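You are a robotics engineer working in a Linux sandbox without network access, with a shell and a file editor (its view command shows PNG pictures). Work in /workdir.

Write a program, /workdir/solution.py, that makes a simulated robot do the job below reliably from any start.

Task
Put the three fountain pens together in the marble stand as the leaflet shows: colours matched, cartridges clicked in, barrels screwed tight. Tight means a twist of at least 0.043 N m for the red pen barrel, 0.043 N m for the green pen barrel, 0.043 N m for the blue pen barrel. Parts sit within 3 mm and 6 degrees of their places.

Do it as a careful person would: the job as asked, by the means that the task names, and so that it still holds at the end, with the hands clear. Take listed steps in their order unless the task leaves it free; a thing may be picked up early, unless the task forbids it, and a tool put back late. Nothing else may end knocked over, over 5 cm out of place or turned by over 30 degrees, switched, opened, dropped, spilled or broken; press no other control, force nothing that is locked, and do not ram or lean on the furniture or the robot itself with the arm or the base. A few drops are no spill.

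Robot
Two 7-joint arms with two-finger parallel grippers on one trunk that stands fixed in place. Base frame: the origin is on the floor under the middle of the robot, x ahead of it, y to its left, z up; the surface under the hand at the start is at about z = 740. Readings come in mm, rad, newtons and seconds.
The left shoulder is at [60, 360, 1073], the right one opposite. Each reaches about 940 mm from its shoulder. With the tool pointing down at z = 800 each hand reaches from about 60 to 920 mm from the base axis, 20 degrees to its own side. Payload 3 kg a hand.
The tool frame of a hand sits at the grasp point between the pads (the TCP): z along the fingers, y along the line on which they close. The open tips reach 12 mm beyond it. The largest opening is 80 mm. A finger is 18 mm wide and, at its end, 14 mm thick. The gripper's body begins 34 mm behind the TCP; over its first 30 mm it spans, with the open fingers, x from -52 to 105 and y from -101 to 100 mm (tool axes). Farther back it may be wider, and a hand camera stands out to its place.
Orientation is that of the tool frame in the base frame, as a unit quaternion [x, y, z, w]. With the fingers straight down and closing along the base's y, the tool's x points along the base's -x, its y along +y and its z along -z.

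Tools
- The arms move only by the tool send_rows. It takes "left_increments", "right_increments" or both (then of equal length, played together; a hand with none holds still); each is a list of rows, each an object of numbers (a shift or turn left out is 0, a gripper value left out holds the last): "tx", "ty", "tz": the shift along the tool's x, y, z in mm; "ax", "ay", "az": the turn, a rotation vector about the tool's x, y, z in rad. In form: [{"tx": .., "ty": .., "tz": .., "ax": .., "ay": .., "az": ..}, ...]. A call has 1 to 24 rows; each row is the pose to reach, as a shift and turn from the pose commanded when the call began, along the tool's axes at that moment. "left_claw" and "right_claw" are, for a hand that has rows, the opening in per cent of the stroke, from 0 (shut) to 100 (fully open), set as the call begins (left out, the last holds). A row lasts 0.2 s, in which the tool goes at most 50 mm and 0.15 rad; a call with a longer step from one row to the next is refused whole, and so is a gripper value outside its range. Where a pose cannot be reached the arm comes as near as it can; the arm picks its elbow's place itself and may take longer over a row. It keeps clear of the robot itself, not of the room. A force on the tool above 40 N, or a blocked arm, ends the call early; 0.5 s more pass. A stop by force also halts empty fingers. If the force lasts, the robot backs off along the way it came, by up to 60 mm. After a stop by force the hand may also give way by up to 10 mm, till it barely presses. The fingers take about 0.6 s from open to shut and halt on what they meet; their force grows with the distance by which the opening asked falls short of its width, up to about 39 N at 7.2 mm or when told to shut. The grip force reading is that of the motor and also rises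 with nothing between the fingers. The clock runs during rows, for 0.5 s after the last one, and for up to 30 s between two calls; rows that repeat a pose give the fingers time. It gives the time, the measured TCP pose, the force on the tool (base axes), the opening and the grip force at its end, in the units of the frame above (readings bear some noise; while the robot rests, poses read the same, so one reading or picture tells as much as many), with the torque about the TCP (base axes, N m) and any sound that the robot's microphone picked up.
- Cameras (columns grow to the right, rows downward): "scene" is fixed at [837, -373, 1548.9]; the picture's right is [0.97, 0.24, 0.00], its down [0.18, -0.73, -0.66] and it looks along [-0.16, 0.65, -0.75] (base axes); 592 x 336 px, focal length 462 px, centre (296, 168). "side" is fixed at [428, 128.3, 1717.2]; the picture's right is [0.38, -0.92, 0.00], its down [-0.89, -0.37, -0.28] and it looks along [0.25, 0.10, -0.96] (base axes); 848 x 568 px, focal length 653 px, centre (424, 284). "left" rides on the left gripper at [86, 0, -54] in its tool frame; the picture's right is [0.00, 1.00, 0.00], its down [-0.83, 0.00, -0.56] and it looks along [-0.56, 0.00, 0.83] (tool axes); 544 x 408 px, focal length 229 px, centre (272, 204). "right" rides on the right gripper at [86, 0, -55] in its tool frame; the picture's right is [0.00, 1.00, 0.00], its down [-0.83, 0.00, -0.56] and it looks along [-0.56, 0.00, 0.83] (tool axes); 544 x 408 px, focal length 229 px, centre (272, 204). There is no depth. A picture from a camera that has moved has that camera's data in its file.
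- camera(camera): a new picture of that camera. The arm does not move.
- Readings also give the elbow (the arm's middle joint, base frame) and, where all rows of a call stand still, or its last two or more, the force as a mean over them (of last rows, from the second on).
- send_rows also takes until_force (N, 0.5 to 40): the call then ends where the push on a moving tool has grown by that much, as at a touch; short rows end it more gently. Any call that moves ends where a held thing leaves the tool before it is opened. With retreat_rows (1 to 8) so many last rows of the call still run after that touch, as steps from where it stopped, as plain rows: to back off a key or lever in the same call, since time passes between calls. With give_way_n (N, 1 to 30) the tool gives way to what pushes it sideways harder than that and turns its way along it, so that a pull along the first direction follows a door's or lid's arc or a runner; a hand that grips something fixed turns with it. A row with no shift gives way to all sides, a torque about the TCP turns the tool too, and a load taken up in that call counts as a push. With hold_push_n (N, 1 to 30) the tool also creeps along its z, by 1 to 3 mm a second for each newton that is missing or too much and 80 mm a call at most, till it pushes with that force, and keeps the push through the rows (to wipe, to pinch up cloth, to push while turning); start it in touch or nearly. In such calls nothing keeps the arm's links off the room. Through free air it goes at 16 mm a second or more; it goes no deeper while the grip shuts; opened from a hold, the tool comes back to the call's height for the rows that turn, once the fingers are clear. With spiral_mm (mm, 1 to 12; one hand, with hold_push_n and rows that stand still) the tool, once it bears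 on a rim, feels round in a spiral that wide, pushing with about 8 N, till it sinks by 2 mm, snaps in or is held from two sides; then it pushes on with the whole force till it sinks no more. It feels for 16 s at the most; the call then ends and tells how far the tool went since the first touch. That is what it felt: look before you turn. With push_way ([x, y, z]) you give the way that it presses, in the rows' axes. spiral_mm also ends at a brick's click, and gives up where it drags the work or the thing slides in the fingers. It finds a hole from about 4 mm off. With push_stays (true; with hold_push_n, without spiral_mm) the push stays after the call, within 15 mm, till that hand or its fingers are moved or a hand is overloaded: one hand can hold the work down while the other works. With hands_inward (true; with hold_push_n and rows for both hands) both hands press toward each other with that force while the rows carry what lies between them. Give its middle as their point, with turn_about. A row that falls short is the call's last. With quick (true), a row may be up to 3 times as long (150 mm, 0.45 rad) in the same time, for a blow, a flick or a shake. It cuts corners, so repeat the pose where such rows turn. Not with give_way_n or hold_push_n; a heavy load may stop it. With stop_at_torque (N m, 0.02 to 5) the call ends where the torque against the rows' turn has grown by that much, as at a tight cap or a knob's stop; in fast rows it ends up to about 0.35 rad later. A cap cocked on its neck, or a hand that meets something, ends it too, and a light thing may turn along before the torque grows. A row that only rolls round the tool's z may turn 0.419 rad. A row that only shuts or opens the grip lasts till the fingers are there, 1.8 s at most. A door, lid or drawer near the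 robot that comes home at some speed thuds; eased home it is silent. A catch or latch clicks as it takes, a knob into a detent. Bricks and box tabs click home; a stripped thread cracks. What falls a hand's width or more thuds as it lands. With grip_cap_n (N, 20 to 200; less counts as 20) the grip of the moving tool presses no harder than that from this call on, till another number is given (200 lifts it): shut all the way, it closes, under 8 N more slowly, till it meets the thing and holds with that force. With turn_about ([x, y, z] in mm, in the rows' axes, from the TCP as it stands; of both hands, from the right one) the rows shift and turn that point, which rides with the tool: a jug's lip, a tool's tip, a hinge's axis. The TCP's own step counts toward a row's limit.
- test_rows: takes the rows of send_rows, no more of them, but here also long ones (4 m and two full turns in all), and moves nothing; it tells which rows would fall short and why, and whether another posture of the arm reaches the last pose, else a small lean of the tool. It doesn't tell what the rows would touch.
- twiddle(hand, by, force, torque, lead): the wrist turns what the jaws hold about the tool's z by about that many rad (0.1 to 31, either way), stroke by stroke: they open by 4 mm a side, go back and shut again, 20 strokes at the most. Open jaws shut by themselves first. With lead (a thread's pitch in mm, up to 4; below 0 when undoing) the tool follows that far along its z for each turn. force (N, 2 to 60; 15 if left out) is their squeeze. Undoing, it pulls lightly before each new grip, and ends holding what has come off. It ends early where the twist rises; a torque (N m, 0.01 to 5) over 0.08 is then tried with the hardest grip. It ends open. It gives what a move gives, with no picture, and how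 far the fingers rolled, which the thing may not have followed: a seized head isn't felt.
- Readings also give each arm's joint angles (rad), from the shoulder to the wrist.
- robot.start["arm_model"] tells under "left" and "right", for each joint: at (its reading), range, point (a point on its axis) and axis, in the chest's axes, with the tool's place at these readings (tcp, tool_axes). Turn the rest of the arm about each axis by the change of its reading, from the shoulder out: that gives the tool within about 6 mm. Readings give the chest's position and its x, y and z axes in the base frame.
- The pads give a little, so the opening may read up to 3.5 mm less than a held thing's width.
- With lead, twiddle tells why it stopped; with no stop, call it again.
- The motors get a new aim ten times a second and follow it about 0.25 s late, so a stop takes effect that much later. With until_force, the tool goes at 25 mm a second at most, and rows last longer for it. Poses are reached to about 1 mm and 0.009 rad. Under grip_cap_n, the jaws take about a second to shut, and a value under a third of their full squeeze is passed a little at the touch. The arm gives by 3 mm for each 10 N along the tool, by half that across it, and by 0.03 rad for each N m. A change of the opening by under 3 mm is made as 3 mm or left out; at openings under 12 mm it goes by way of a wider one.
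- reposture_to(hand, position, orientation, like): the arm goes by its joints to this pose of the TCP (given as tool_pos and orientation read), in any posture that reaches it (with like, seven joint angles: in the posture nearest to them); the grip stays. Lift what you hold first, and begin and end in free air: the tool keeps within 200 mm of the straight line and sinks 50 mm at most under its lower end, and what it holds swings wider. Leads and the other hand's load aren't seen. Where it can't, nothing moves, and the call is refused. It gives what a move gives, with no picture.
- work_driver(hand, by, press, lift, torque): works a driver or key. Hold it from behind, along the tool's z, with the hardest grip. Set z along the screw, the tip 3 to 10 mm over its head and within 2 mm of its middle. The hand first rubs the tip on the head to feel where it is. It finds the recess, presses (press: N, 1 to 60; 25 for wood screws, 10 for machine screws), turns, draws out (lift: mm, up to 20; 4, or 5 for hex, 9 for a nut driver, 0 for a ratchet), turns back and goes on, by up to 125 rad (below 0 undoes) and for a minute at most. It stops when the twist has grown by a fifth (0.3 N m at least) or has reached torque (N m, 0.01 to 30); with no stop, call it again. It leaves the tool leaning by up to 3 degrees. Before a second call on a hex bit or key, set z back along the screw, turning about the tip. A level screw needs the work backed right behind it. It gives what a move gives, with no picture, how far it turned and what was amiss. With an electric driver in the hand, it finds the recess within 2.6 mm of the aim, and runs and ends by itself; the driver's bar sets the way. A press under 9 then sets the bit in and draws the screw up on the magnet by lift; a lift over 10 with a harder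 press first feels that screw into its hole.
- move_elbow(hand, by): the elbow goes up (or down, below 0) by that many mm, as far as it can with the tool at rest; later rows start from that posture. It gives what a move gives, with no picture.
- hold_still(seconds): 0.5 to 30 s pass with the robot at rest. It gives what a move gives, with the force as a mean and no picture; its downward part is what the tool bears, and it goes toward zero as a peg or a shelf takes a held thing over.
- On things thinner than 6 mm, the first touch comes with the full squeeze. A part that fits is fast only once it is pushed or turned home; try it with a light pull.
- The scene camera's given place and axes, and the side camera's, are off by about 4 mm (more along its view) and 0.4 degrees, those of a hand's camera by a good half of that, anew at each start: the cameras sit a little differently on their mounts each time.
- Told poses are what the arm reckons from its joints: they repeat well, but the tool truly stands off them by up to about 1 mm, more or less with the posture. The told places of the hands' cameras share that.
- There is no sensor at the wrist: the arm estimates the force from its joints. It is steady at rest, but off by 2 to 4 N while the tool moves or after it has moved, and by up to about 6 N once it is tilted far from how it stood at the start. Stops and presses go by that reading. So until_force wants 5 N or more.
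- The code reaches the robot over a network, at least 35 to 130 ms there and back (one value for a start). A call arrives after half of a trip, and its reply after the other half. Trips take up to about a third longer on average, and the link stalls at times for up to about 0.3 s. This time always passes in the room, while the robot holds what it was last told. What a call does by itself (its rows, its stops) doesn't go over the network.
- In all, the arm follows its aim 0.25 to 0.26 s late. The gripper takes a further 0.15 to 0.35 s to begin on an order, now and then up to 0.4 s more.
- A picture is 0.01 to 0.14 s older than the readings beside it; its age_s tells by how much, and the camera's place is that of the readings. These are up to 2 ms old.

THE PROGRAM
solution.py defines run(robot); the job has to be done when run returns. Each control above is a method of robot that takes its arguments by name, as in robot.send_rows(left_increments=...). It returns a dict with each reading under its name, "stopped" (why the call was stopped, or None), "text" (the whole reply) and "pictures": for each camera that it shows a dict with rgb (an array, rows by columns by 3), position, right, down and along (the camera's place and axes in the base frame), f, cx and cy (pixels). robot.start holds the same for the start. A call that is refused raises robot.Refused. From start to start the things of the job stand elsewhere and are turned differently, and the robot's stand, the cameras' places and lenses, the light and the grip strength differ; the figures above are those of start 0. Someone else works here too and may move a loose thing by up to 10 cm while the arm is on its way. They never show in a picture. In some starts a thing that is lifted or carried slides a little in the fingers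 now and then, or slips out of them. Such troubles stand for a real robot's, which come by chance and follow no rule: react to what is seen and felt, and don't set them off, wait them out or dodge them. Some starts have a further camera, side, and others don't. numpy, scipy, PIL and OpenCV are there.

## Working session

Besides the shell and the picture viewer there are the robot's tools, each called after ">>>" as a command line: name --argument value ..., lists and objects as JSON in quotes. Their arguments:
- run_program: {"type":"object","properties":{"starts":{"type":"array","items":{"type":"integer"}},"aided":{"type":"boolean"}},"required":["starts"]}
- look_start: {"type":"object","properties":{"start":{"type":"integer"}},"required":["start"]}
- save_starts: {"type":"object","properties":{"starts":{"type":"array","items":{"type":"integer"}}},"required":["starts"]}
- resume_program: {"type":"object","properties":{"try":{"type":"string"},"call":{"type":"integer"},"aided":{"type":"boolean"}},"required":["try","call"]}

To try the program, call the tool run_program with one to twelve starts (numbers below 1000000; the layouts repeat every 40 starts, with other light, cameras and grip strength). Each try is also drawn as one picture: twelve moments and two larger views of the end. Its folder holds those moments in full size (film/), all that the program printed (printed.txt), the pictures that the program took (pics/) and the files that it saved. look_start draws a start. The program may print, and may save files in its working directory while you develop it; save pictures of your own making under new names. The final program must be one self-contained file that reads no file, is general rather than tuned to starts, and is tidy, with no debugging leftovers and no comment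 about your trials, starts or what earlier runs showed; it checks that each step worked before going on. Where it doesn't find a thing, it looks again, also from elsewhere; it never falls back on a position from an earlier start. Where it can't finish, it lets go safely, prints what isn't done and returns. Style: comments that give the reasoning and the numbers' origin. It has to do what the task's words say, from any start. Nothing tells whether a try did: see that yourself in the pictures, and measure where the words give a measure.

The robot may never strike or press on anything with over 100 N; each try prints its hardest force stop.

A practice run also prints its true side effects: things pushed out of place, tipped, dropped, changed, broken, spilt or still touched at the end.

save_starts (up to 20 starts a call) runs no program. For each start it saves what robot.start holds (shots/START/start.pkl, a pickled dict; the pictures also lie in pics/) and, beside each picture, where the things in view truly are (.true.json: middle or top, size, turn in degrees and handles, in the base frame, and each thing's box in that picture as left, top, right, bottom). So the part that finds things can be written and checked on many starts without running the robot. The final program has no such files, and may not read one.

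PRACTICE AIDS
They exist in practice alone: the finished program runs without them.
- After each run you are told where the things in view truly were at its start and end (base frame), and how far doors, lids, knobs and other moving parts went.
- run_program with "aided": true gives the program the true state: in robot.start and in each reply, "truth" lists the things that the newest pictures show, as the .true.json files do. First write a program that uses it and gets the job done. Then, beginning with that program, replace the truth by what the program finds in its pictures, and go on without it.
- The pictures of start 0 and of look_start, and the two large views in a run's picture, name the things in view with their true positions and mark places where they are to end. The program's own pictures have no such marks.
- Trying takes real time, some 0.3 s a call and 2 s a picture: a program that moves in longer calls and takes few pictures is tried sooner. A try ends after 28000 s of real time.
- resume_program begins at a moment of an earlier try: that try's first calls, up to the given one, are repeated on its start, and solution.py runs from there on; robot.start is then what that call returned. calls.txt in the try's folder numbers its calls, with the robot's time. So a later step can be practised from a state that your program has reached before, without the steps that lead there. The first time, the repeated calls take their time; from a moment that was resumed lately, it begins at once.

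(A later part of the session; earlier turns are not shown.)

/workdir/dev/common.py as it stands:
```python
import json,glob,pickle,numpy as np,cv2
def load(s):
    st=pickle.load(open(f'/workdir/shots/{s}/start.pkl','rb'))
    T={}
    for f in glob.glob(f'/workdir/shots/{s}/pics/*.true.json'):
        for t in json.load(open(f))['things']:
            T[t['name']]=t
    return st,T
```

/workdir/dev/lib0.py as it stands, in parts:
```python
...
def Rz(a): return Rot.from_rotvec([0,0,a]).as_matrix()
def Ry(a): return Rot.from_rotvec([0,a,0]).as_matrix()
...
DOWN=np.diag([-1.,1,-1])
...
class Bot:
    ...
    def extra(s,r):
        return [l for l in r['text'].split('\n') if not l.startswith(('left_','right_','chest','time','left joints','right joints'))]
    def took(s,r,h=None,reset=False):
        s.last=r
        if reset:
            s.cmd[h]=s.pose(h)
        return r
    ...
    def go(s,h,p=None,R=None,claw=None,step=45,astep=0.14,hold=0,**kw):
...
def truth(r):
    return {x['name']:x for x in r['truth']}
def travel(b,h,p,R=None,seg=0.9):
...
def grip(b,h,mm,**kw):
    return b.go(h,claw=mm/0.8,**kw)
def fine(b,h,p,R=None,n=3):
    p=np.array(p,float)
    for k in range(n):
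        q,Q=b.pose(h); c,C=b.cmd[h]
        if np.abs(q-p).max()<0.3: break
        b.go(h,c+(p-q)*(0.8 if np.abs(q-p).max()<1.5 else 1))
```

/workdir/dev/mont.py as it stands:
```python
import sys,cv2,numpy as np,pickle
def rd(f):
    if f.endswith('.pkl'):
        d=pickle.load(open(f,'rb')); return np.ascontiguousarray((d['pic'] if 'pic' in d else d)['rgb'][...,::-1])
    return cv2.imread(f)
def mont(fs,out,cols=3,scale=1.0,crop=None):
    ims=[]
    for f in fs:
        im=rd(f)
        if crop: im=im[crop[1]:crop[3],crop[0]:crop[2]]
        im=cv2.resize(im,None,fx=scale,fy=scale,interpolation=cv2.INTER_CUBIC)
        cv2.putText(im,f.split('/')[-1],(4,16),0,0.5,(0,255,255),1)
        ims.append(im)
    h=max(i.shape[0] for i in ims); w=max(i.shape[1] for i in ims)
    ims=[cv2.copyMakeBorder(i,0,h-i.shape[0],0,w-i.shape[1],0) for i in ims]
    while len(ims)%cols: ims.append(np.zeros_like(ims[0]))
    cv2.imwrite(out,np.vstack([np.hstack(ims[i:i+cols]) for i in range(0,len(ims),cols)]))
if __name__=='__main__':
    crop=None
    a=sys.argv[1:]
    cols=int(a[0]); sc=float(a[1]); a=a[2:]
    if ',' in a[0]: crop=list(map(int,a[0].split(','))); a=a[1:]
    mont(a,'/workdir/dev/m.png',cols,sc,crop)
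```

```bash
cd /workdir; cut -c1-230 runs/012_start1/printed.txt
```

```text
273.5 push12 B -42.0 1 S 14.0 rel 56.0 F [-1.5, -0.4, 11.2] M [0.07, 0.09, 0.12] RF [1.5, 0.5, 1.0] RM [-0.15, 0.14, -0.07] []
276.9 free B -42.0 0 S 14.0 rel 56.0 F [-0.1, 0.0, -0.3] M [-0.05, -0.04, 0.15] RF [1.1, -1.3, 2.1] RM [0.03, 0.09, -0.03] []
280.7 push20 B -99.0 1 S -43.0 rel 56.0 F [-0.5, -0.2, 19.1] M [0.14, 0.0, 0.22] RF [1.1, -0.6, 1.5] RM [-0.02, 0.09, 0.01] []
284.1 free B -99.0 0 S -43.0 rel 56.0 F [0.7, 0.5, -0.4] M [-0.01, 0.03, 0.02] RF [1.0, -0.3, 1.2] RM [-0.04, 0.08, -0.01] []
287.9 push25 B -155.0 3 S -99.0 rel 56.0 F [-1.8, -0.8, 24.4] M [-0.14, -0.05, 0.19] RF [1.0, -0.2, 1.3] RM [-0.08, 0.08, -0.03] []
291.3 free B -152.0 0 S -96.0 rel 56.0 F [0.4, 0.6, 0.2] M [-0.1, 0.02, 0.12] RF [1.0, -0.3, 1.5] RM [-0.1, 0.07, -0.03] []
294.9 push30 B 151.0 2 S -152.0 rel 57.0 F [-3.0, -1.8, 29.8] M [-0.1, 0.19, 0.13] RF [0.8, 0.2, 1.3] RM [-0.15, 0.11, 0.0] []
298.3 free B 151.0 0 S -152.0 rel 57.0 F [0.4, 0.3, 0.2] M [0.06, 0.02, 0.04] RF [0.8, -0.2, 1.2] RM [-0.09, 0.07, -0.01] []
312.0 both B 151.0 1 S -152.0 rel 57.0 F [0.6, -0.2, 0.0] M [0.0, 0.0, 0.24] RF [-1.6, 0.0, 2.3] RM [-0.2, 0.31, 0.09] []
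313.5 undo B 157.0 1 S -152.0 rel 51.0 F [1.6, 1.6, -0.1] M [0.0, -0.13, 0.16] RF [-2.8, -1.0, 2.6] RM [-0.21, 0.3, 0.14] []
314.3 undo B 163.0 1 S -152.0 rel 45.0 F [0.7, 0.8, -0.6] M [-0.06, -0.03, 0.1] RF [-1.4, 0.0, 2.7] RM [-0.25, 0.35, 0.18] []
315.1 undo B 168.0 1 S -152.0 rel 40.0 F [0.9, -0.6, 0.2] M [0.14, 0.08, 0.02] RF [-1.2, 0.5, 2.8] RM [-0.27, 0.34, 0.17] []
315.9 undo B 174.0 1 S -152.0 rel 34.0 F [1.5, 0.3, -0.7] M [0.09, 0.12, 0.1] RF [-1.4, 0.4, 2.8] RM [-0.27, 0.31, 0.18] []
316.7 undo B -180.0 1 S -152.0 rel 28.0 F [0.7, 0.4, -0.5] M [0.02, 0.01, 0.06] RF [-1.5, 1.2, 3.1] RM [-0.31, 0.33, 0.13] []
317.4 undo B -175.0 1 S -152.0 rel 23.0 F [1.0, -0.3, -1.4] M [0.14, 0.02, 0.1] RF [-1.5, 1.5, 3.2] RM [-0.31, 0.29, 0.14] []
318.2 undo B -169.0 1 S -152.0 rel 17.0 F [1.0, 0.0, -0.4] M [0.11, 0.09, 0.15] RF [-1.3, 1.4, 3.2] RM [-0.32, 0.29, 0.15] []
319.0 undo B -163.0 1 S -152.0 rel 11.0 F [0.3, -0.6, 0.3] M [0.13, -0.08, 0.13] RF [-1.6, 1.2, 3.1] RM [-0.32, 0.28, 0.14] []
319.8 do B -166.0 1 S -152.0 rel 14.0 F [0.4, 0.0, 1.1] M [0.13, 0.12, 0.18] RF [-1.5, 1.4, 3.2] RM [-0.36, 0.28, 0.11] []
320.6 do B -169.0 1 S -152.0 rel 17.0 F [0.4, -1.0, 0.2] M [0.15, 0.05, 0.16] RF [-1.3, 1.6, 3.1] RM [-0.32, 0.28, 0.15] []
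321.3 do B -171.0 1 S -152.0 rel 19.0 F [0.5, -1.9, -0.3] M [0.25, 0.03, 0.11] RF [-1.4, 1.5, 3.0] RM [-0.3, 0.28, 0.14] []
322.1 do B -174.0 1 S -152.0 rel 22.0 F [0.7, -0.9, -1.0] M [0.1, 0.11, 0.12] RF [-1.6, 1.4, 3.1] RM [-0.29, 0.28, 0.13] []
322.9 do B -177.0 1 S -152.0 rel 25.0 F [0.1, -0.2, -1.1] M [0.01, -0.01, 0.09] RF [-1.3, 1.3, 3.0] RM [-0.28, 0.27, 0.16] []
323.7 do B -180.0 1 S -152.0 rel 28.0 F [0.5, 0.5, -1.1] M [0.0, 0.0, 0.05] RF [-1.3, 1.2, 2.9] RM [-0.26, 0.27, 0.16] []
324.5 do B 177.0 1 S -152.0 rel 31.0 F [0.5, 0.4, -0.9] M [0.01, 0.03, 0.07] RF [-1.3, 1.3, 3.2] RM [-0.29, 0.27, 0.14] []
325.3 do B 174.0 1 S -152.0 rel 34.0 F [-0.1, 0.0, -0.2] M [-0.05, -0.01, 0.15] RF [-1.4, 1.3, 3.0] RM [-0.27, 0.28, 0.11] []
326.1 do B 171.0 1 S -152.0 rel 37.0 F [-0.8, -0.2, 0.0] M [-0.04, -0.1, 0.2] RF [-1.3, 1.4, 3.0] RM [-0.27, 0.28, 0.12] []
326.8 do B 169.0 1 S -152.0 rel 39.0 F [-0.4, 0.2, 0.7] M [-0.03, -0.07, 0.19] RF [-1.3, 1.2, 3.2] RM [-0.29, 0.28, 0.12] []
327.6 do B 166.0 1 S -152.0 rel 42.0 F [0.6, 0.9, -0.5] M [-0.02, 0.03, 0.19] RF [-1.4, 0.9, 3.1] RM [-0.27, 0.28, 0.11] []
328.4 do B 163.0 1 S -152.0 rel 45.0 F [0.9, 1.3, -1.1] M [-0.09, 0.05, 0.17] RF [-1.5, 1.1, 3.2] RM [-0.26, 0.28, 0.11] []
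329.2 do B 160.0 1 S -152.0 rel 48.0 F [1.9, -0.4, 0.0] M [0.15, 0.06, 0.2] RF [-1.2, 1.1, 3.3] RM [-0.28, 0.27, 0.1] []
330.0 do B 157.0 1 S -152.0 rel 51.0 F [0.8, -0.4, 0.1] M [0.25, 0.01, 0.33] RF [-1.3, 0.7, 2.8] RM [-0.22, 0.31, 0.05] []
330.8 do B 154.0 1 S -152.0 rel 54.0 F [0.0, -0.2, -0.6] M [0.15, -0.04, 0.27] RF [-1.2, 0.7, 2.9] RM [-0.22, 0.32, 0.05] []
331.6 do B 151.0 1 S -152.0 rel 57.0 F [0.1, -0.1, -0.3] M [0.09, -0.03, 0.21] RF [-0.7, 0.8, 3.1] RM [-0.24, 0.31, 0.09] []
332.4 do B 151.0 1 S -152.0 rel 57.0 F [0.3, 0.9, 0.5] M [0.06, -0.08, 0.26] RF [-1.6, 0.7, 2.8] RM [-0.21, 0.26, -0.01] []
333.2 do B 151.0 1 S -152.0 rel 57.0 F [-1.1, 1.8, -0.2] M [0.01, -0.17, 0.28] RF [-0.7, -0.1, 3.0] RM [-0.2, 0.28, 0.09] []
334.0 do B 151.0 1 S -152.0 rel 57.0 F [0.2, 1.4, -1.1] M [0.14, -0.05, 0.14] RF [-0.9, -0.2, 3.1] RM [-0.25, 0.27, 0.11] []
334.8 do B 151.0 1 S -152.0 rel 57.0 F [-0.1, 0.8, -0.7] M [0.06, 0.08, 0.28] RF [-0.9, 0.1, 2.7] RM [-0.21, 0.27, 0.06] []
335.6 do B 151.0 1 S -153.0 rel 56.0 F [-0.1, 0.8, 0.5] M [-0.02, 0.1, 0.36] RF [-0.8, 0.3, 2.4] RM [-0.17, 0.29, 0.03] []
336.4 do B 149.0 1 S -155.0 rel 56.0 F [0.1, 0.0, 0.5] M [0.03, 0.06, 0.34] RF [-0.4, 0.5, 2.5] RM [-0.19, 0.28, 0.03] []
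337.1 do B 146.0 1 S -158.0 rel 56.0 F [0.4, 0.0, 0.7] M [0.04, 0.01, 0.33] RF [-0.7, 1.3, 2.2] RM [-0.19, 0.28, 0.04] []
337.9 do B 143.0 0 S -161.0 rel 56.0 F [0.2, 0.0, 0.9] M [0.0, 0.07, 0.27] RF [-1.0, 1.3, 2.5] RM [-0.23, 0.27, 0.07] []
338.8 do B 140.0 0 S -164.0 rel 56.0 F [0.9, -1.3, -0.5] M [0.07, 0.06, 0.16] RF [-1.1, 1.3, 2.4] RM [-0.22, 0.26, 0.09] []
339.6 do B 137.0 0 S -167.0 rel 56.0 F [-0.2, -1.2, -0.8] M [0.04, 0.07, 0.15] RF [-0.2, 1.1, 2.9] RM [-0.26, 0.29, 0.07] []
340.4 do B 135.0 0 S -169.0 rel 56.0 F [-0.3, -0.6, 0.1] M [0.06, 0.16, 0.29] RF [-0.1, 1.2, 3.2] RM [-0.29, 0.27, 0.05] []
341.2 do B 133.0 0 S -171.0 rel 56.0 F [-0.5, -0.5, 0.1] M [0.11, 0.04, 0.31] RF [-0.4, 1.0, 3.2] RM [-0.28, 0.28, 0.03] []
342.0 do B 131.0 0 S -173.0 rel 56.0 F [-0.1, 0.5, 0.4] M [0.05, 0.0, 0.32] RF [-0.6, 1.0, 3.3] RM [-0.29, 0.25, 0.0] []
342.8 do B 129.0 0 S -175.0 rel 56.0 F [-0.3, 0.5, -1.2] M [0.02, 0.01, 0.34] RF [-0.7, 1.0, 3.3] RM [-0.3, 0.26, -0.01] []
343.6 do B 126.0 0 S -178.0 rel 56.0 F [0.4, -0.3, -0.8] M [0.02, 0.02, 0.32] RF [-0.9, 1.2, 3.2] RM [-0.29, 0.26, 0.01] []
344.4 do B 123.0 0 S 179.0 rel 56.0 F [0.7, 0.1, -0.3] M [-0.09, 0.05, 0.31] RF [-0.8, 1.0, 3.2] RM [-0.29, 0.26, 0.05] []
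345.2 do B 120.0 0 S 176.0 rel 56.0 F [0.0, 0.1, -0.1] M [-0.16, 0.03, 0.27] RF [-0.7, 1.1, 3.2] RM [-0.29, 0.25, 0.09] []
346.0 do B 117.0 0 S 174.0 rel 57.0 F [1.3, 0.0, 0.3] M [-0.06, 0.11, 0.23] RF [-0.6, 1.0, 3.2] RM [-0.29, 0.25, 0.11] []
346.8 do B 114.0 0 S 171.0 rel 57.0 F [0.0, -0.1, -0.1] M [-0.12, 0.02, 0.22] RF [-1.0, 1.1, 3.4] RM [-0.3, 0.26, 0.07] []
347.6 do B 111.0 0 S 168.0 rel 57.0 F [0.4, -0.4, 0.3] M [0.12, 0.04, 0.27] RF [-0.9, 1.3, 3.2] RM [-0.28, 0.26, 0.03] []
348.4 do B 109.0 0 S 165.0 rel 56.0 F [0.2, 0.5, 0.9] M [0.02, 0.01, 0.34] RF [-1.0, 1.0, 3.3] RM [-0.3, 0.26, 0.01] []
349.2 do B 106.0 0 S 163.0 rel 57.0 F [0.4, -0.9, 0.2] M [0.09, -0.02, 0.31] RF [-0.7, 1.1, 3.2] RM [-0.29, 0.25, 0.0] []
349.9 do B 103.0 0 S 159.0 rel 56.0 F [-0.6, -0.3, 0.8] M [0.01, -0.23, 0.28] RF [-0.8, 1.1, 3.3] RM [-0.29, 0.25, 0.03] []
350.7 do B 100.0 0 S 157.0 rel 57.0 F [0.7, -0.4, 1.0] M [0.11, -0.08, 0.22] RF [-1.0, 1.3, 3.1] RM [-0.27, 0.25, 0.02] []
351.5 do B 97.0 0 S 154.0 rel 57.0 F [0.0, 0.2, 0.3] M [0.06, -0.12, 0.23] RF [-1.1, 1.2, 3.4] RM [-0.31, 0.26, 0.07] []
352.3 do B 94.0 0 S 151.0 rel 57.0 F [0.8, -0.3, 0.8] M [0.01, -0.12, 0.23] RF [-0.9, 1.1, 3.1] RM [-0.28, 0.26, 0.11] []
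353.1 do B 92.0 0 S 148.0 rel 56.0 F [0.4, 0.3, 0.0] M [-0.02, -0.07, 0.28] RF [-0.9, 1.2, 3.4] RM [-0.3, 0.25, 0.06] []
353.9 do B 89.0 0 S 145.0 rel 56.0 F [-0.2, 0.1, -0.4] M [-0.05, -0.21, 0.28] RF [-1.1, 1.3, 3.3] RM [-0.3, 0.25, 0.03] []
354.6 do B 86.0 0 S 142.0 rel 56.0 F [-0.1, 0.2, 0.5] M [-0.12, -0.16, 0.29] RF [-0.9, 1.2, 3.3] RM [-0.29, 0.25, 0.02] []
```

```bash
cd /workdir; ls runs/00[3-8]_start1/*.pkl; python3 dev/mont.py 3 1 runs/005_start1/v*.pkl
```

```text
runs/003_start1/v01_left.pkl
runs/003_start1/v02_left.pkl
runs/003_start1/v03_left.pkl
runs/003_start1/v04_left.pkl
runs/003_start1/v05_left.pkl
runs/003_start1/v06_left.pkl
runs/003_start1/v07_left.pkl
runs/003_start1/v08_left.pkl
runs/003_start1/v09_left.pkl
runs/003_start1/v10_left.pkl
runs/003_start1/v11_left.pkl
runs/003_start1/v12_side.pkl
runs/003_start1/v13_scene.pkl
runs/004_start1/v01_left.pkl
runs/004_start1/v02_right.pkl
runs/004_start1/v03_side.pkl
runs/004_start1/v04_scene.pkl
runs/004_start1/v05_left.pkl
runs/004_start1/v06_right.pkl
runs/004_start1/v07_right.pkl
runs/004_start1/v08_left.pkl
runs/004_start1/v09_left.pkl
runs/004_start1/v10_right.pkl
runs/004_start1/v11_right.pkl
runs/004_start1/v12_side.pkl
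runs/004_start1/v13_scene.pkl
runs/005_start1/v01_left.pkl
runs/005_start1/v02_left.pkl
runs/005_start1/v03_left.pkl
runs/005_start1/v04_left.pkl
runs/005_start1/v05_left.pkl
runs/005_start1/v06_right.pkl
runs/005_start1/v07_left.pkl
runs/005_start1/v08_right.pkl
runs/005_start1/v09_left.pkl
runs/005_start1/v10_right.pkl
runs/005_start1/v11_right.pkl
runs/005_start1/v12_left.pkl
runs/005_start1/v13_right.pkl
runs/005_start1/v14_left.pkl
runs/005_start1/v15_right.pkl
runs/005_start1/v16_left.pkl
runs/005_start1/v17_right.pkl
runs/005_start1/v18_left.pkl
runs/005_start1/v19_left.pkl
runs/006_start1/v01_left.pkl
runs/006_start1/v02_left.pkl
runs/006_start1/v03_left.pkl
runs/006_start1/v04_left.pkl
runs/006_start1/v05_left.pkl
runs/006_start1/v06_left.pkl
runs/006_start1/v07_left.pkl
runs/006_start1/v08_left.pkl
runs/007_start1/v01_left.pkl
runs/007_start1/v02_left.pkl
runs/007_start1/v03_left.pkl
runs/007_start1/v04_left.pkl
runs/007_start1/v05_left.pkl
runs/007_start1/v06_left.pkl
runs/007_start1/v07_left.pkl
runs/008_start1/v01_left.pkl
runs/008_start1/v02_left.pkl
runs/008_start1/v03_left.pkl
runs/008_start1/v04_left.pkl
runs/008_start1/v05_left.pkl
runs/008_start1/v06_left.pkl
```

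View /workdir/dev/m.png

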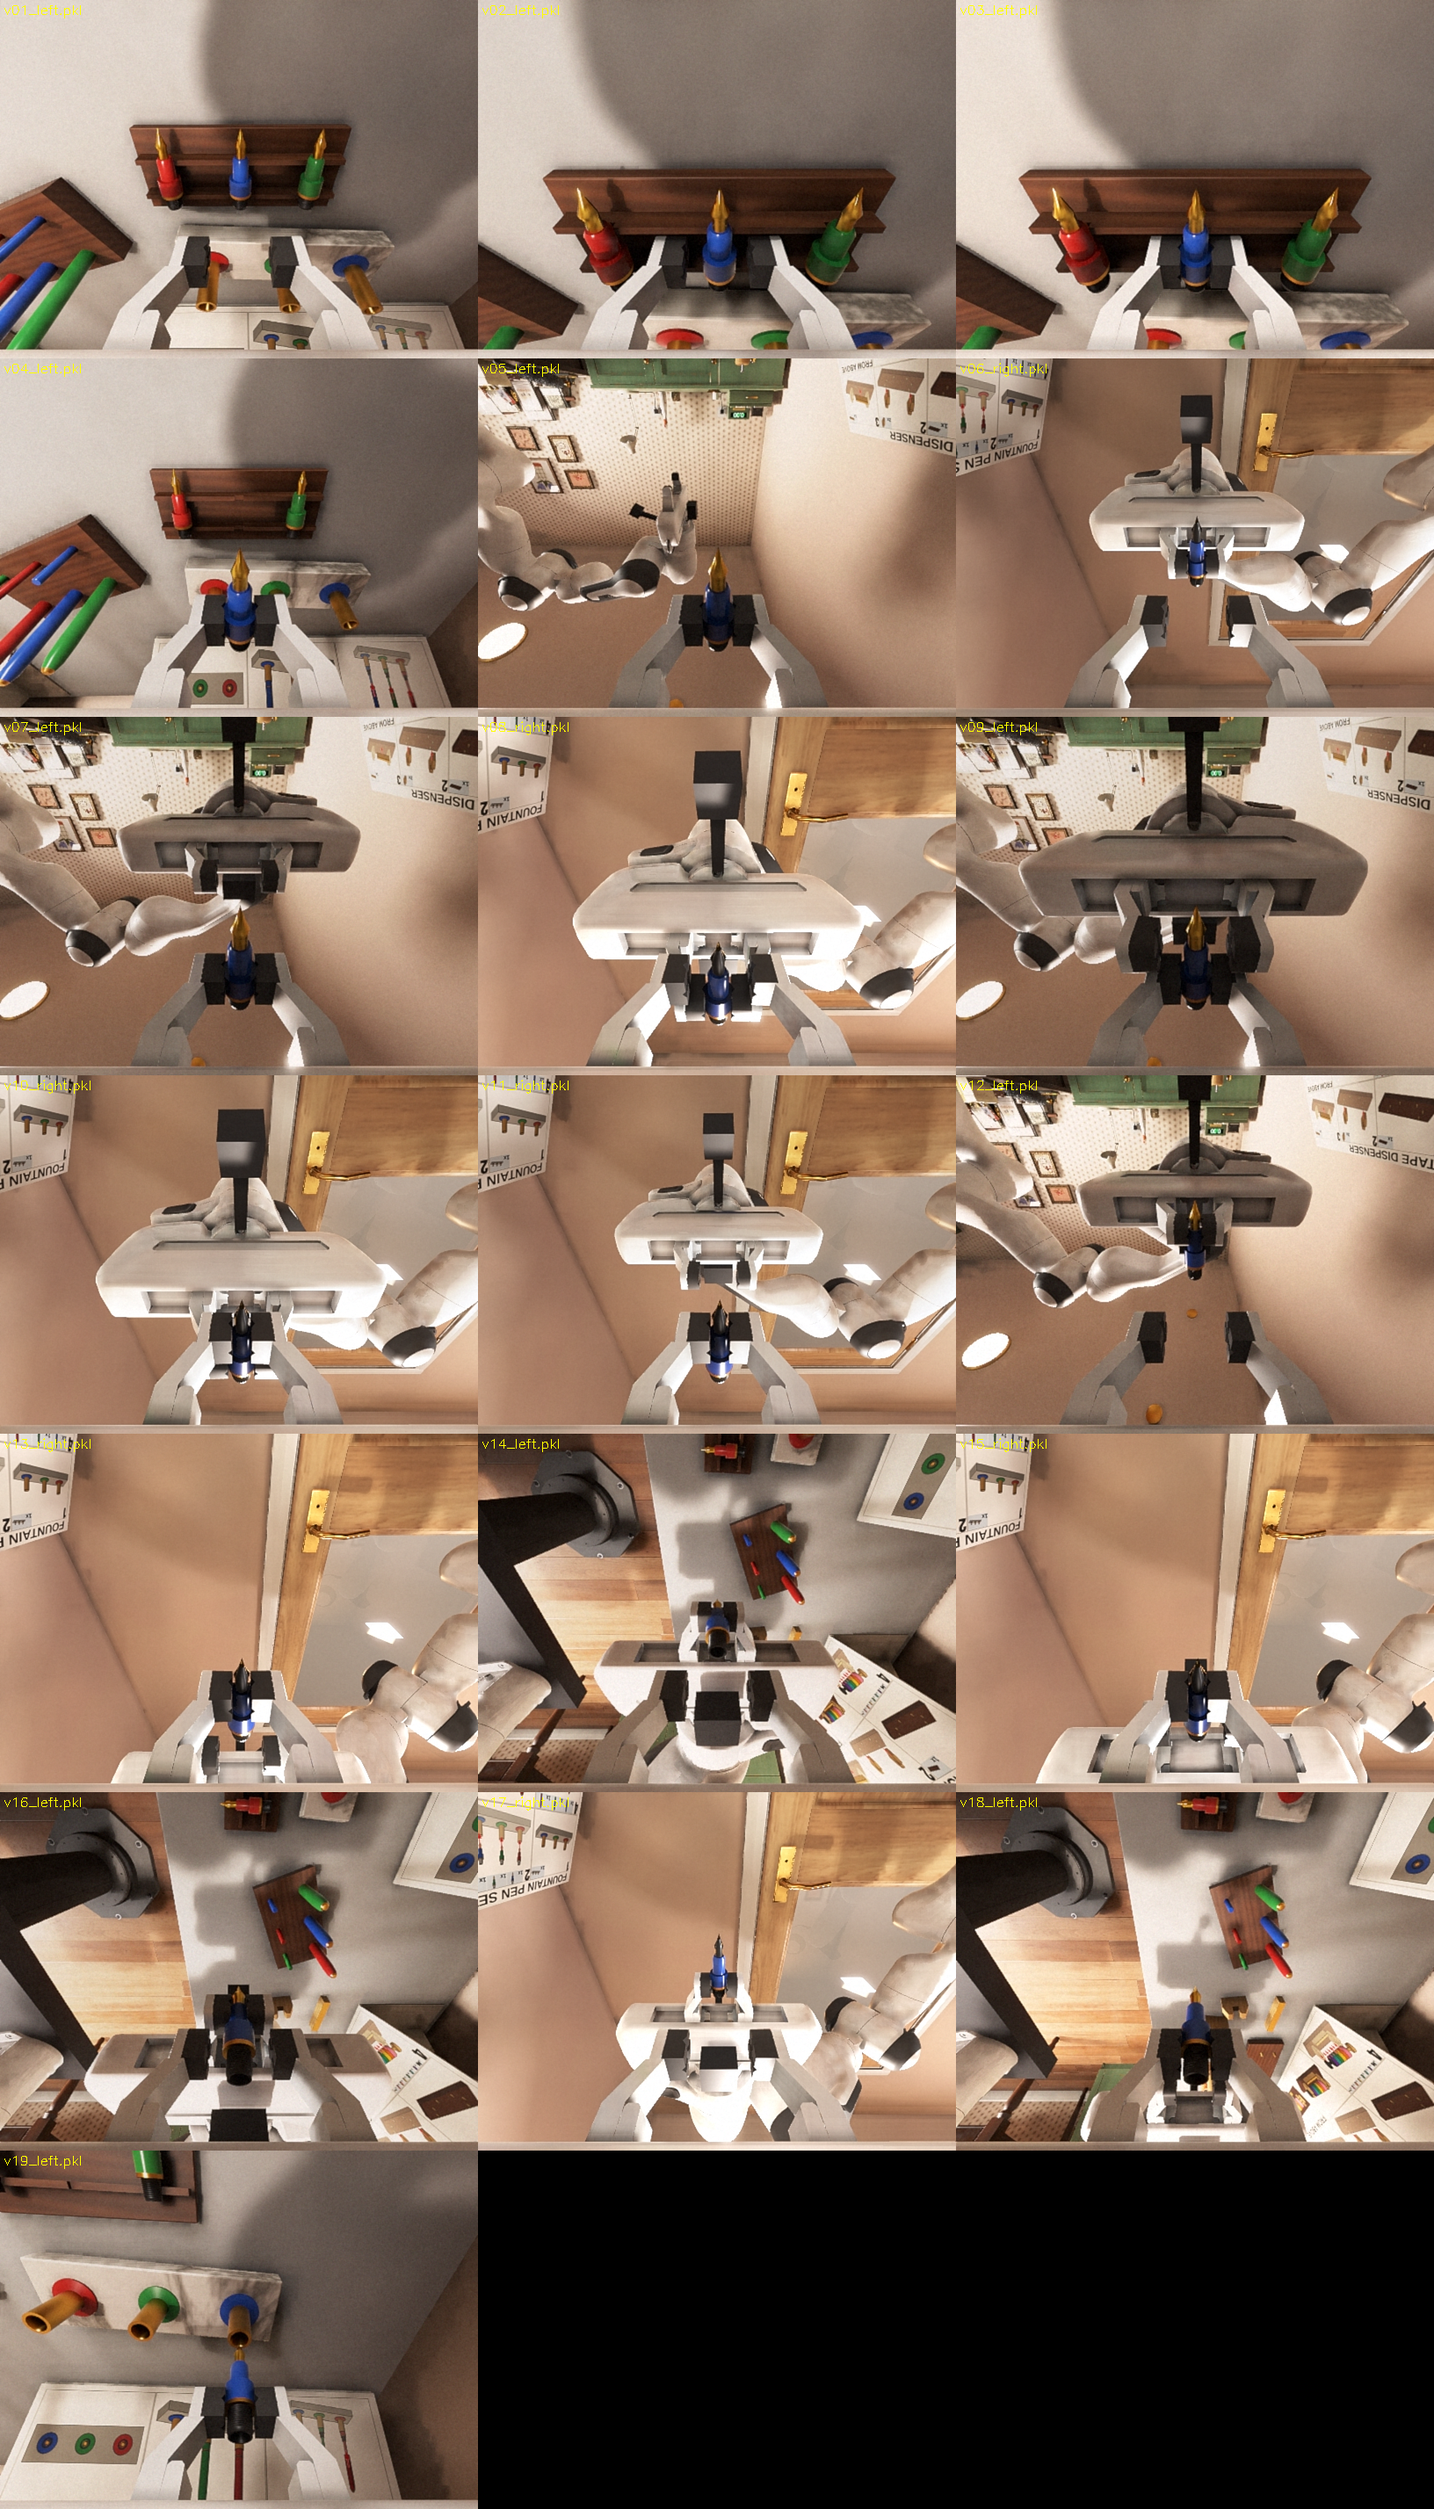

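```bash
cd /workdir; python3 dev/mont.py 3 1 runs/006_start1/v0[3578]*.pkl runs/007_start1/v0[2467]*.pkl runs/008_start1/v01*.pkl
cat > dev/lay.py <<'EOF'
from common import *
for s in range(40):
    st,T=load(s)
    c=np.array(st['chest position']); A=np.array(st['chest axes'])
    sh={h:(np.array(st['arm_model'][h]['point'][1])@A+c)[:2] for h in('left','right')}
    def d(p): return '%3.0f/%3.0f'%tuple(np.linalg.norm(np.array(p)[:2]-sh[h]) for h in('left','right'))
    S=T.get('marble pen stand'); 
    u=np.array([np.cos(np.radians(S['yaw'])),np.sin(np.radians(S['yaw']))])
    so=[np.array(S['centre'][:2])+u*k*68 for k in(-1,0,1)]
    def far(k):
        P=[T[n]['centre'] for n in T if k in n]
        return '%3.0f/%3.0f'%tuple(max(np.linalg.norm(np.array(p)[:2]-sh[h]) for p in P) for h in('left','right')) if P else '-'
    b=T.get('blue pen barrel',{}); n=T.get('blue nib section',{})
    print(s,'stand',S['centre'],S['yaw'],'sock',*[d(p) for p in so],'| nib',n.get('centre'),n.get('yaw'),far('nib'),'| bar',b.get('centre'),b.get('yaw'),far('cartr'),far('barrel'), 'side' in st['pictures'])
EOF
cd dev; python3 lay.py | sed 's/\.0//g'
```

```text
0 stand [797, 98, 771] 96 sock 814/840 782/868 755/899 | nib [744, 359, 761] -104 698/1036 | bar [716, 94, 805] -178 686/786 730/826 True
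1 stand [737, 251, 771] 85 sock 694/864 686/912 684/963 | nib [630, 215, 761] -93 599/847 | bar [732, 21, 805] -160 759/734 790/783 True
2 stand [749, 268, 771] -73 sock 670/964 695/933 726/905 | nib [570, 299, 761] -93 520/875 | bar [696, 61, 805] -178 684/750 726/791 True
3 stand [800, 274, 771] 71 sock 733/916 745/974 762/1034 | nib [669, 403, 761] -97 622/1019 | bar [635, 173, 805] 169 564/797 612/824 True
4 stand [792, 423, 771] -81 sock 733/1115 734/1072 742/1031 | nib [576, 378, 761] -102 530/947 | bar [761, 190, 805] 146 695/925 740/938 True
5 stand [749, 191, 771] 89 sock 727/841 709/882 697/927 | nib [642, 277, 761] -95 592/902 | bar [646, 38, 805] 154 623/730 673/752 True
6 stand [798, 94, 771] 69 sock 786/814 784/867 789/922 | nib [665, 299, 761] -89 616/932 | bar [636, 103, 805] -150 646/699 671/747 True
7 stand [846, -211, 771] 53 sock 972/751 971/800 975/851 | nib [820, -19, 761] -138 868/881 | bar [660, -234, 805] 114 818/654 863/662 True
8 stand [742, 5, 771] 101 sock 813/757 769/774 729/797 | nib [661, 328, 761] -96 606/954 | bar [626, 112, 805] 170 584/746 632/776 True
9 stand [911, -183, 771] -178 sock 1066/936 1010/869 954/802 | nib [732, -71, 761] -139 814/780 | bar [605, -295, 805] 135 808/563 857/590 True
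10 stand [785, 136, 771] 51 sock 736/814 759/878 787/944 | nib [640, 424, 761] -95 595/1017 | bar [641, 76, 805] 172 619/729 665/763 True
11 stand [790, 226, 771] 79 sock 745/885 742/936 746/989 | nib [605, 400, 761] -86 549/974 | bar [721, 18, 805] -158 753/721 782/770 True
12 stand [803, 175, 771] 108 sock 804/897 766/916 732/939 | nib [717, 392, 761] -61 681/1017 | bar [684, 83, 805] 171 651/767 698/802 True
13 stand [771, 170, 771] 107 sock 774/866 736/887 702/912 | nib [741, 387, 761] -88 684/1048 | bar [777, -33, 805] -165 819/749 853/798 True
14 stand [754, 327, 771] -98 sock 704/1031 695/977 692/923 | nib [592, 348, 761] -114 553/934 | bar [725, 120, 805] -168 695/797 735/842 True
15 stand [753, 373, 771] -78 sock 684/1049 693/1009 709/972 | nib [595, 436, 761] -89 549/1001 | bar [751, 88, 805] 148 705/850 753/869 True
16 stand [765, 137, 771] -116 sock 752/923 739/863 732/804 | nib [672, 337, 761] -58 642/944 | bar [625, -12, 805] 169 652/664 696/698 True
17 stand [700, 139, 771] 4 sock 615/756 677/812 740/869 | nib [734, 378, 761] -118 700/1048 | bar [728, -22, 805] 160 731/754 779/785 True
18 stand [791, 112, 771] 73 sock 777/819 772/870 773/923 | nib [742, 394, 761] -60 707/1033 | bar [633, 78, 805] 154 591/746 641/766 True
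19 stand [744, 214, 771] 108 sock 736/870 699/893 668/921 | nib [609, 306, 761] -92 558/904 | bar [731, -16, 805] 164 734/756 782/790 True
20 stand [787, 238, 771] -94 sock 733/989 737/941 747/896 | nib [615, 439, 761] -73 570/1005 | bar [674, 113, 805] 155 617/799 666/820 True
21 stand [710, 194, 771] -14 sock 602/817 670/854 738/895 | nib [679, 358, 761] -54 649/961 | bar [669, 18, 805] 159 659/729 707/757 True
22 stand [763, 153, 771] 83 sock 747/825 732/870 724/918 | nib [701, 356, 761] -86 647/996 | bar [642, 99, 805] 153 593/769 642/787 True
23 stand [670, -447, 771] 60 sock 1040/594 1012/616 987/645 | nib [751, -129, 761] -103 867/757 | bar [574, -286, 805] 138 787/530 836/558 True
24 stand [749, 232, 771] -95 sock 698/959 701/909 711/861 | nib [636, 236, 761] -79 610/858 | bar [743, -56, 805] 176 782/731 824/772 True
25 stand [780, 235, 771] 128 sock 783/935 731/934 682/938 | nib [721, 453, 761] -73 678/1076 | bar [622, 95, 805] 175 595/726 640/759 True
26 stand [777, 324, 771] -102 sock 731/1048 718/991 710/936 | nib [625, 346, 761] -106 580/951 | bar [641, 134, 805] 161 577/784 628/807 True
27 stand [794, 165, 771] -81 sock 734/935 759/903 789/874 | nib [654, 197, 761] -87 634/847 | bar [641, -42, 805] 178 695/649 734/690 True
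28 stand [778, 187, 771] 44 sock 704/835 738/903 777/970 | nib [595, 213, 761] -88 572/821 | bar [649, -16, 805] 158 661/695 709/722 True
29 stand [743, 187, 771] -92 sock 693/921 705/875 722/832 | nib [588, 331, 761] -99 536/914 | bar [662, -21, 805] -144 743/648 759/698 True
30 stand [791, 15, 771] 85 sock 834/788 808/822 787/860 | nib [675, 267, 761] -105 630/922 | bar [656, 10, 805] 146 646/730 695/747 True
31 stand [772, 227, 771] -59 sock 681/936 724/923 771/915 | nib [591, 407, 761] -114 559/982 | bar [637, 132, 805] -165 613/738 652/781 True
32 stand [761, 335, 771] -123 sock 739/1054 701/987 669/921 | nib [597, 263, 761] -82 562/856 | bar [622, 87, 805] 177 602/717 646/752 True
33 stand [777, -16, 771] 89 sock 842/767 810/795 781/828 | nib [751, 306, 761] -89 700/995 | bar [649, 93, 805] -152 660/705 687/753 True
34 stand [759, 0, 771] 88 sock 817/756 786/787 760/822 | nib [622, 300, 761] -125 591/916 | bar [640, 103, 805] -165 631/720 667/764 True
35 stand [806, -313, 771] -107 sock 978/774 1005/748 1035/726 | nib [730, -116, 761] -134 831/759 | bar [613, -320, 805] 120 836/581 886/600 True
36 stand [777, 176, 771] 128 sock 795/899 740/895 688/896 | nib [614, 390, 761] -82 561/969 | bar [643, 188, 805] -174 584/794 629/832 True
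37 stand [732, 268, 771] 98 sock 700/883 678/920 663/961 | nib [627, 269, 761] -89 585/885 | bar [643, -34, 805] 152 661/687 710/710 True
38 stand [816, 356, 771] 95 sock 765/1000 756/1041 753/1085 | nib [611, 255, 761] -71 587/851 | bar [678, 44, 805] 169 663/741 709/774 True
39 stand [751, 1, 771] -103 sock 764/826 778/780 798/737 | nib [739, 235, 761] -101 693/944 | bar [662, 54, 805] 179 655/723 698/762 True
```

View /workdir/dev/m.png

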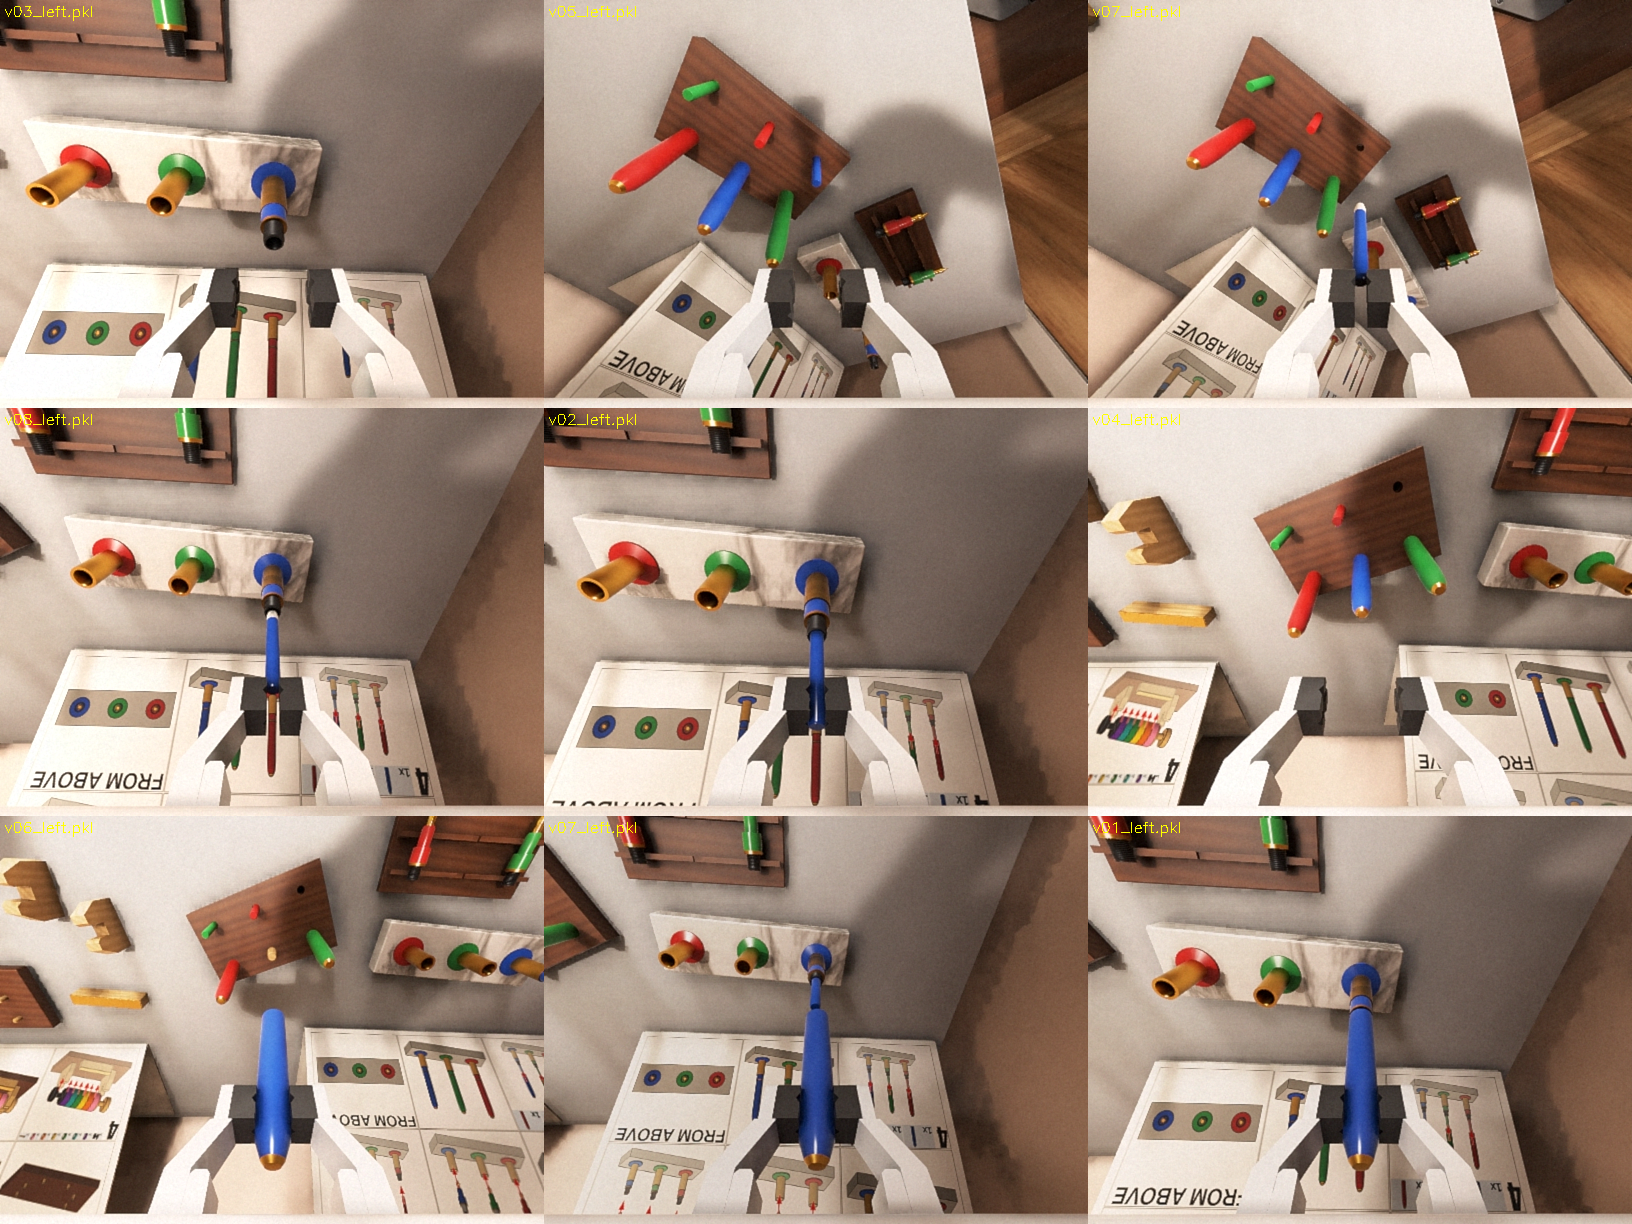

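```bash
cd /workdir; cat dev/kin.py dev/lib0.py > solution.py; sed -i "s/^        print('        q'.*$//" solution.py; cat >> solution.py <<'EOF'
def tr(b,n,w=''):
    b.last['truth']=b.r.camera(camera='left')['truth']
    T=truth(b.last); B=T.get(n,{}); r=b.last
    print('%.1f'%r['time'],w,n,B.get('centre'),B.get('yaw'),B.get('tilt'),'P',r['left_tool_pos'],'F',r['left_force'],'w',r['left_grip_width'],r['left_grip_force'],str(b.extra(r))[:90])
Bot.say=lambda *a:None
def run(robot):
    b=Bot(robot)
    T=truth(robot.start)
    travel(b,'right',[520,-330,1080],DOWN)
    for name,top,depth,lean,yaw in (('blue ink cartridge',805,6,15,20),('red ink cartridge',805,6,25,20),('green pen barrel',849,19,12,0),('blue pen barrel',849,19,25,0)):
        c=np.array(T[name]['centre']); 
        R=Rz(np.radians(yaw))@DOWN@Ry(-np.radians(lean))
        print('z axis',R[:,2].round(2),'x',R[:,0].round(2))
        pad=np.array([c[0],c[1],top-depth]); p=pad-R[:,2]*3.4
        travel(b,'left',p+[0,0,130],R); grip(b,'left',30)
        b.go('left',p+[0,0,20]); b.go('left',p,step=10); fine(b,'left',p); tr(b,name,'at')
        grip(b,'left',0); tr(b,name,'shut')
        b.go('left',p+[0,0,90],step=20); tr(b,name,'up')
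        b.go('left',p+[30,0,110],step=40); b.go('left',p+[0,0,90],step=40); tr(b,name,'up')
        b.go('left',p+[0,0,1],until_force=8); tr(b,name,'back')
        grip(b,'left',30); b.go('left',p+[0,0,130])
    S=T['marble pen stand']; c=np.array(S['centre']); p=np.array([c[0],c[1],793])
    travel(b,'left',p+[0,0,150],DOWN); b.go('left',p); grip(b,'left',0); tr(b,'marble pen stand','shut')
    for k in range(4):
        b.go('left',p+[0,30*(k+1),0],step=8); tr(b,'marble pen stand','drag')
    b.go('left',p+[0,120,8],step=4); b.took(robot.hold_still(seconds=1)); tr(b,'marble pen stand','lift')
    b.go('left',p+[0,120,0],step=4)
    grip(b,'left',30); b.go('left',p+[0,120,200])
EOF
```

```text
(no output)
```

>>> run_program --starts '[1]' --aided true

```text
start 1: the program ran to its end; ended at 90 s after 92 calls; force stops 0; side effects: none; picture: runs/013_start1/film.png
truly, at the start (base frame, mm): marble pen stand middle [737.0, 251.0, 771.0], turned 85.0 degrees; red nib section middle [627.0, 165.0, 761.0], turned -93.0 degrees; green nib section middle [632.0, 265.0, 761.0], turned -93.0 degrees; blue nib section middle [630.0, 215.0, 761.0], turned -93.0 degrees; red ink cartridge middle [685.0, 4.0, 775.0], turned -160.0 degrees; red pen barrel middle [749.0, -26.0, 805.0], turned -160.0 degrees; green ink cartridge middle [703.0, -43.0, 775.0], turned -160.0 degrees; green pen barrel middle [715.0, 68.0, 805.0], turned -160.0 degrees; blue ink cartridge middle [668.0, 51.0, 775.0], turned -160.0 degrees; blue pen barrel middle [732.0, 21.0, 805.0], turned -160.0 degrees; shop door lever middle [389.0, 572.0, 1021.0], turned to -0.0 degrees (shut 0.0, open 40.0); dispenser cheek middle [705.0, -165.0, 766.0], turned -83.0 degrees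; dispenser cheek middle [670.0, -225.0, 766.0], turned -97.0 degrees; spindle knob middle [670.0, -320.0, 756.0], turned 180.0 degrees; tape rail middle [800.0, -200.0, 752.0], turned -95.0 degrees; tape spindle middle [670.0, -420.0, 809.0], turned 180.0 degrees
truly, at the end (base frame, mm): marble pen stand middle [737.0, 371.0, 771.0], turned 84.0 degrees; red nib section middle [627.0, 165.0, 761.0], turned -93.0 degrees; green nib section middle [632.0, 265.0, 761.0], turned -93.0 degrees; blue nib section middle [630.0, 215.0, 761.0], turned -93.0 degrees; red ink cartridge middle [685.0, 4.0, 775.0], turned -160.0 degrees; red pen barrel middle [749.0, -26.0, 805.0], turned -160.0 degrees; green ink cartridge middle [702.0, -43.0, 775.0], turned -160.0 degrees; green pen barrel middle [714.0, 68.0, 805.0], turned -160.0 degrees; blue ink cartridge middle [668.0, 50.0, 775.0], turned -160.0 degrees; blue pen barrel middle [732.0, 21.0, 805.0], turned -160.0 degrees; leaflet middle [960.0, 279.0, 873.0], turned -92.0 degrees; pen rest middle [638.0, 215.0, 749.0], turned -93.0 degrees; tape spindle middle [670.0, -420.0, 809.0], turned 180.0 degrees; spindle knob middle [670.0, -320.0, 756.0], turned 180.0 degrees; dispenser cheek middle [670.0, -225.0, 766.0], turned -97.0 degrees; shop door lever middle [389.0, 572.0, 1021.0], turned to -0.0 degrees (shut 0.0, open 40.0)
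truly, parts that move: shop door lever turns from 0 (shut) to 40 (open) degrees: -0 at the start, -0 to -0 on the way, -0 at the end
14 -0.91] x [-0.85 -0.31 -0.42]
25.8 at red ink cartridge [685.0, 4.0, 775.0] -160.0 0 P [683.7, 3.6, 802.1] F [-0.7, -0.5, 0.9] w 30.0 0.0 []
27.1 shut red ink cartridge [685.0, 4.0, 775.0] -160.0 0 P [683.6, 3.5, 802.2] F [-0.7, -0.4, 0.9] w 6.1 40.8 []
28.9 up red ink cartridge [685.0, 4.0, 865.0] -160.0 0 P [683.3, 3.4, 892.3] F [0.8, 1.0, 0.5] w 6.1 41.3 []
30.5 up red ink cartridge [685.0, 4.0, 865.0] -160.0 0 P [683.7, 3.9, 892.4] F [0.4, -0.1, 0.3] w 6.1 41.4 []
34.7 back red ink cartridge [685.0, 3.0, 775.0] -160.0 0 P [683.2, 3.2, 802.6] F [0.5, 0.7, 0.1] w 6.1 41.0 []
z axis [ 0.21  0.   -0.98] x [-0.98  0.   -0.21]
44.3 at green pen barrel [715.0, 68.0, 805.0] -160.0 0 P [714.7, 68.1, 833.7] F [-0.7, -0.2, -0.8] w 30.0 0.0 []
45.6 shut green pen barrel [715.0, 68.0, 805.0] -160.0 1 P [714.7, 68.1, 833.7] F [-0.6, -0.3, -0.6] w 14.1 40.6 []
47.2 up green pen barrel [714.0, 67.0, 895.0] -160.0 1 P [713.9, 67.5, 923.5] F [0.2, 0.5, -0.8] w 14.1 41.2 []
48.9 up green pen barrel [714.0, 68.0, 895.0] -160.0 0 P [713.5, 68.2, 923.2] F [-1.0, 1.0, -0.4] w 14.1 41.0 []
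53.1 back green pen barrel [714.0, 68.0, 806.0] -160.0 0 P [714.0, 68.3, 834.6] F [-0.9, 0.3, -0.6] w 14.1 40.3 []
z axis [ 0.42  0.   -0.91] x [-0.91  0.   -0.42]
62.1 at blue pen barrel [732.0, 21.0, 805.0] -160.0 0 P [730.4, 21.5, 833.2] F [0.4, 0.2, -0.1] w 30.0 0.1 []
63.4 shut blue pen barrel [732.0, 21.0, 805.0] -160.0 1 P [730.8, 20.8, 833.0] F [0.3, 0.5, 1.1] w 14.1 40.8 []
65.1 up blue pen barrel [731.0, 21.0, 895.0] -160.0 1 P [730.1, 21.5, 922.9] F [0.5, 0.6, -1.6] w 14.1 40.9 []
66.7 up blue pen barrel [731.0, 21.0, 896.0] -160.0 1 P [730.2, 21.3, 923.6] F [-0.2, -0.1, 1.1] w 14.1 41.0 []
70.9 back blue pen barrel [732.0, 20.0, 807.0] -160.0 1 P [730.8, 20.6, 834.8] F [-0.2, -0.1, 0.4] w 14.1 41.1 []
77.8 shut marble pen stand [737.0, 250.0, 771.0] 85.0 0 P [736.9, 251.1, 793.0] F [-1.2, 2.1, 2.2] w 16.8 41.1 []
79.3 drag marble pen stand [737.0, 279.0, 771.0] 84.0 0 P [736.8, 279.5, 792.9] F [1.7, -2.8, -1.1] w 16.8 40.7 []
80.7 drag marble pen stand [737.0, 309.0, 771.0] 84.0 0 P [736.6, 309.9, 792.5] F [1.7, -3.2, 0.0] w 16.8 41.3 []
82.2 drag marble pen stand [737.0, 339.0, 771.0] 84.0 0 P [737.3, 340.3, 792.6] F [1.6, -3.1, -1.3] w 16.8 41.2 []
83.7 drag marble pen stand [737.0, 370.0, 771.0] 84.0 0 P [736.4, 370.9, 792.4] F [-0.9, -2.6, -0.5] w 16.8 41.1 []
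86.6 lift marble pen stand [737.0, 370.0, 780.0] 84.0 0 P [736.7, 371.0, 801.1] F [0.1, 0.2, -8.9] w 16.8 41.1 []
```

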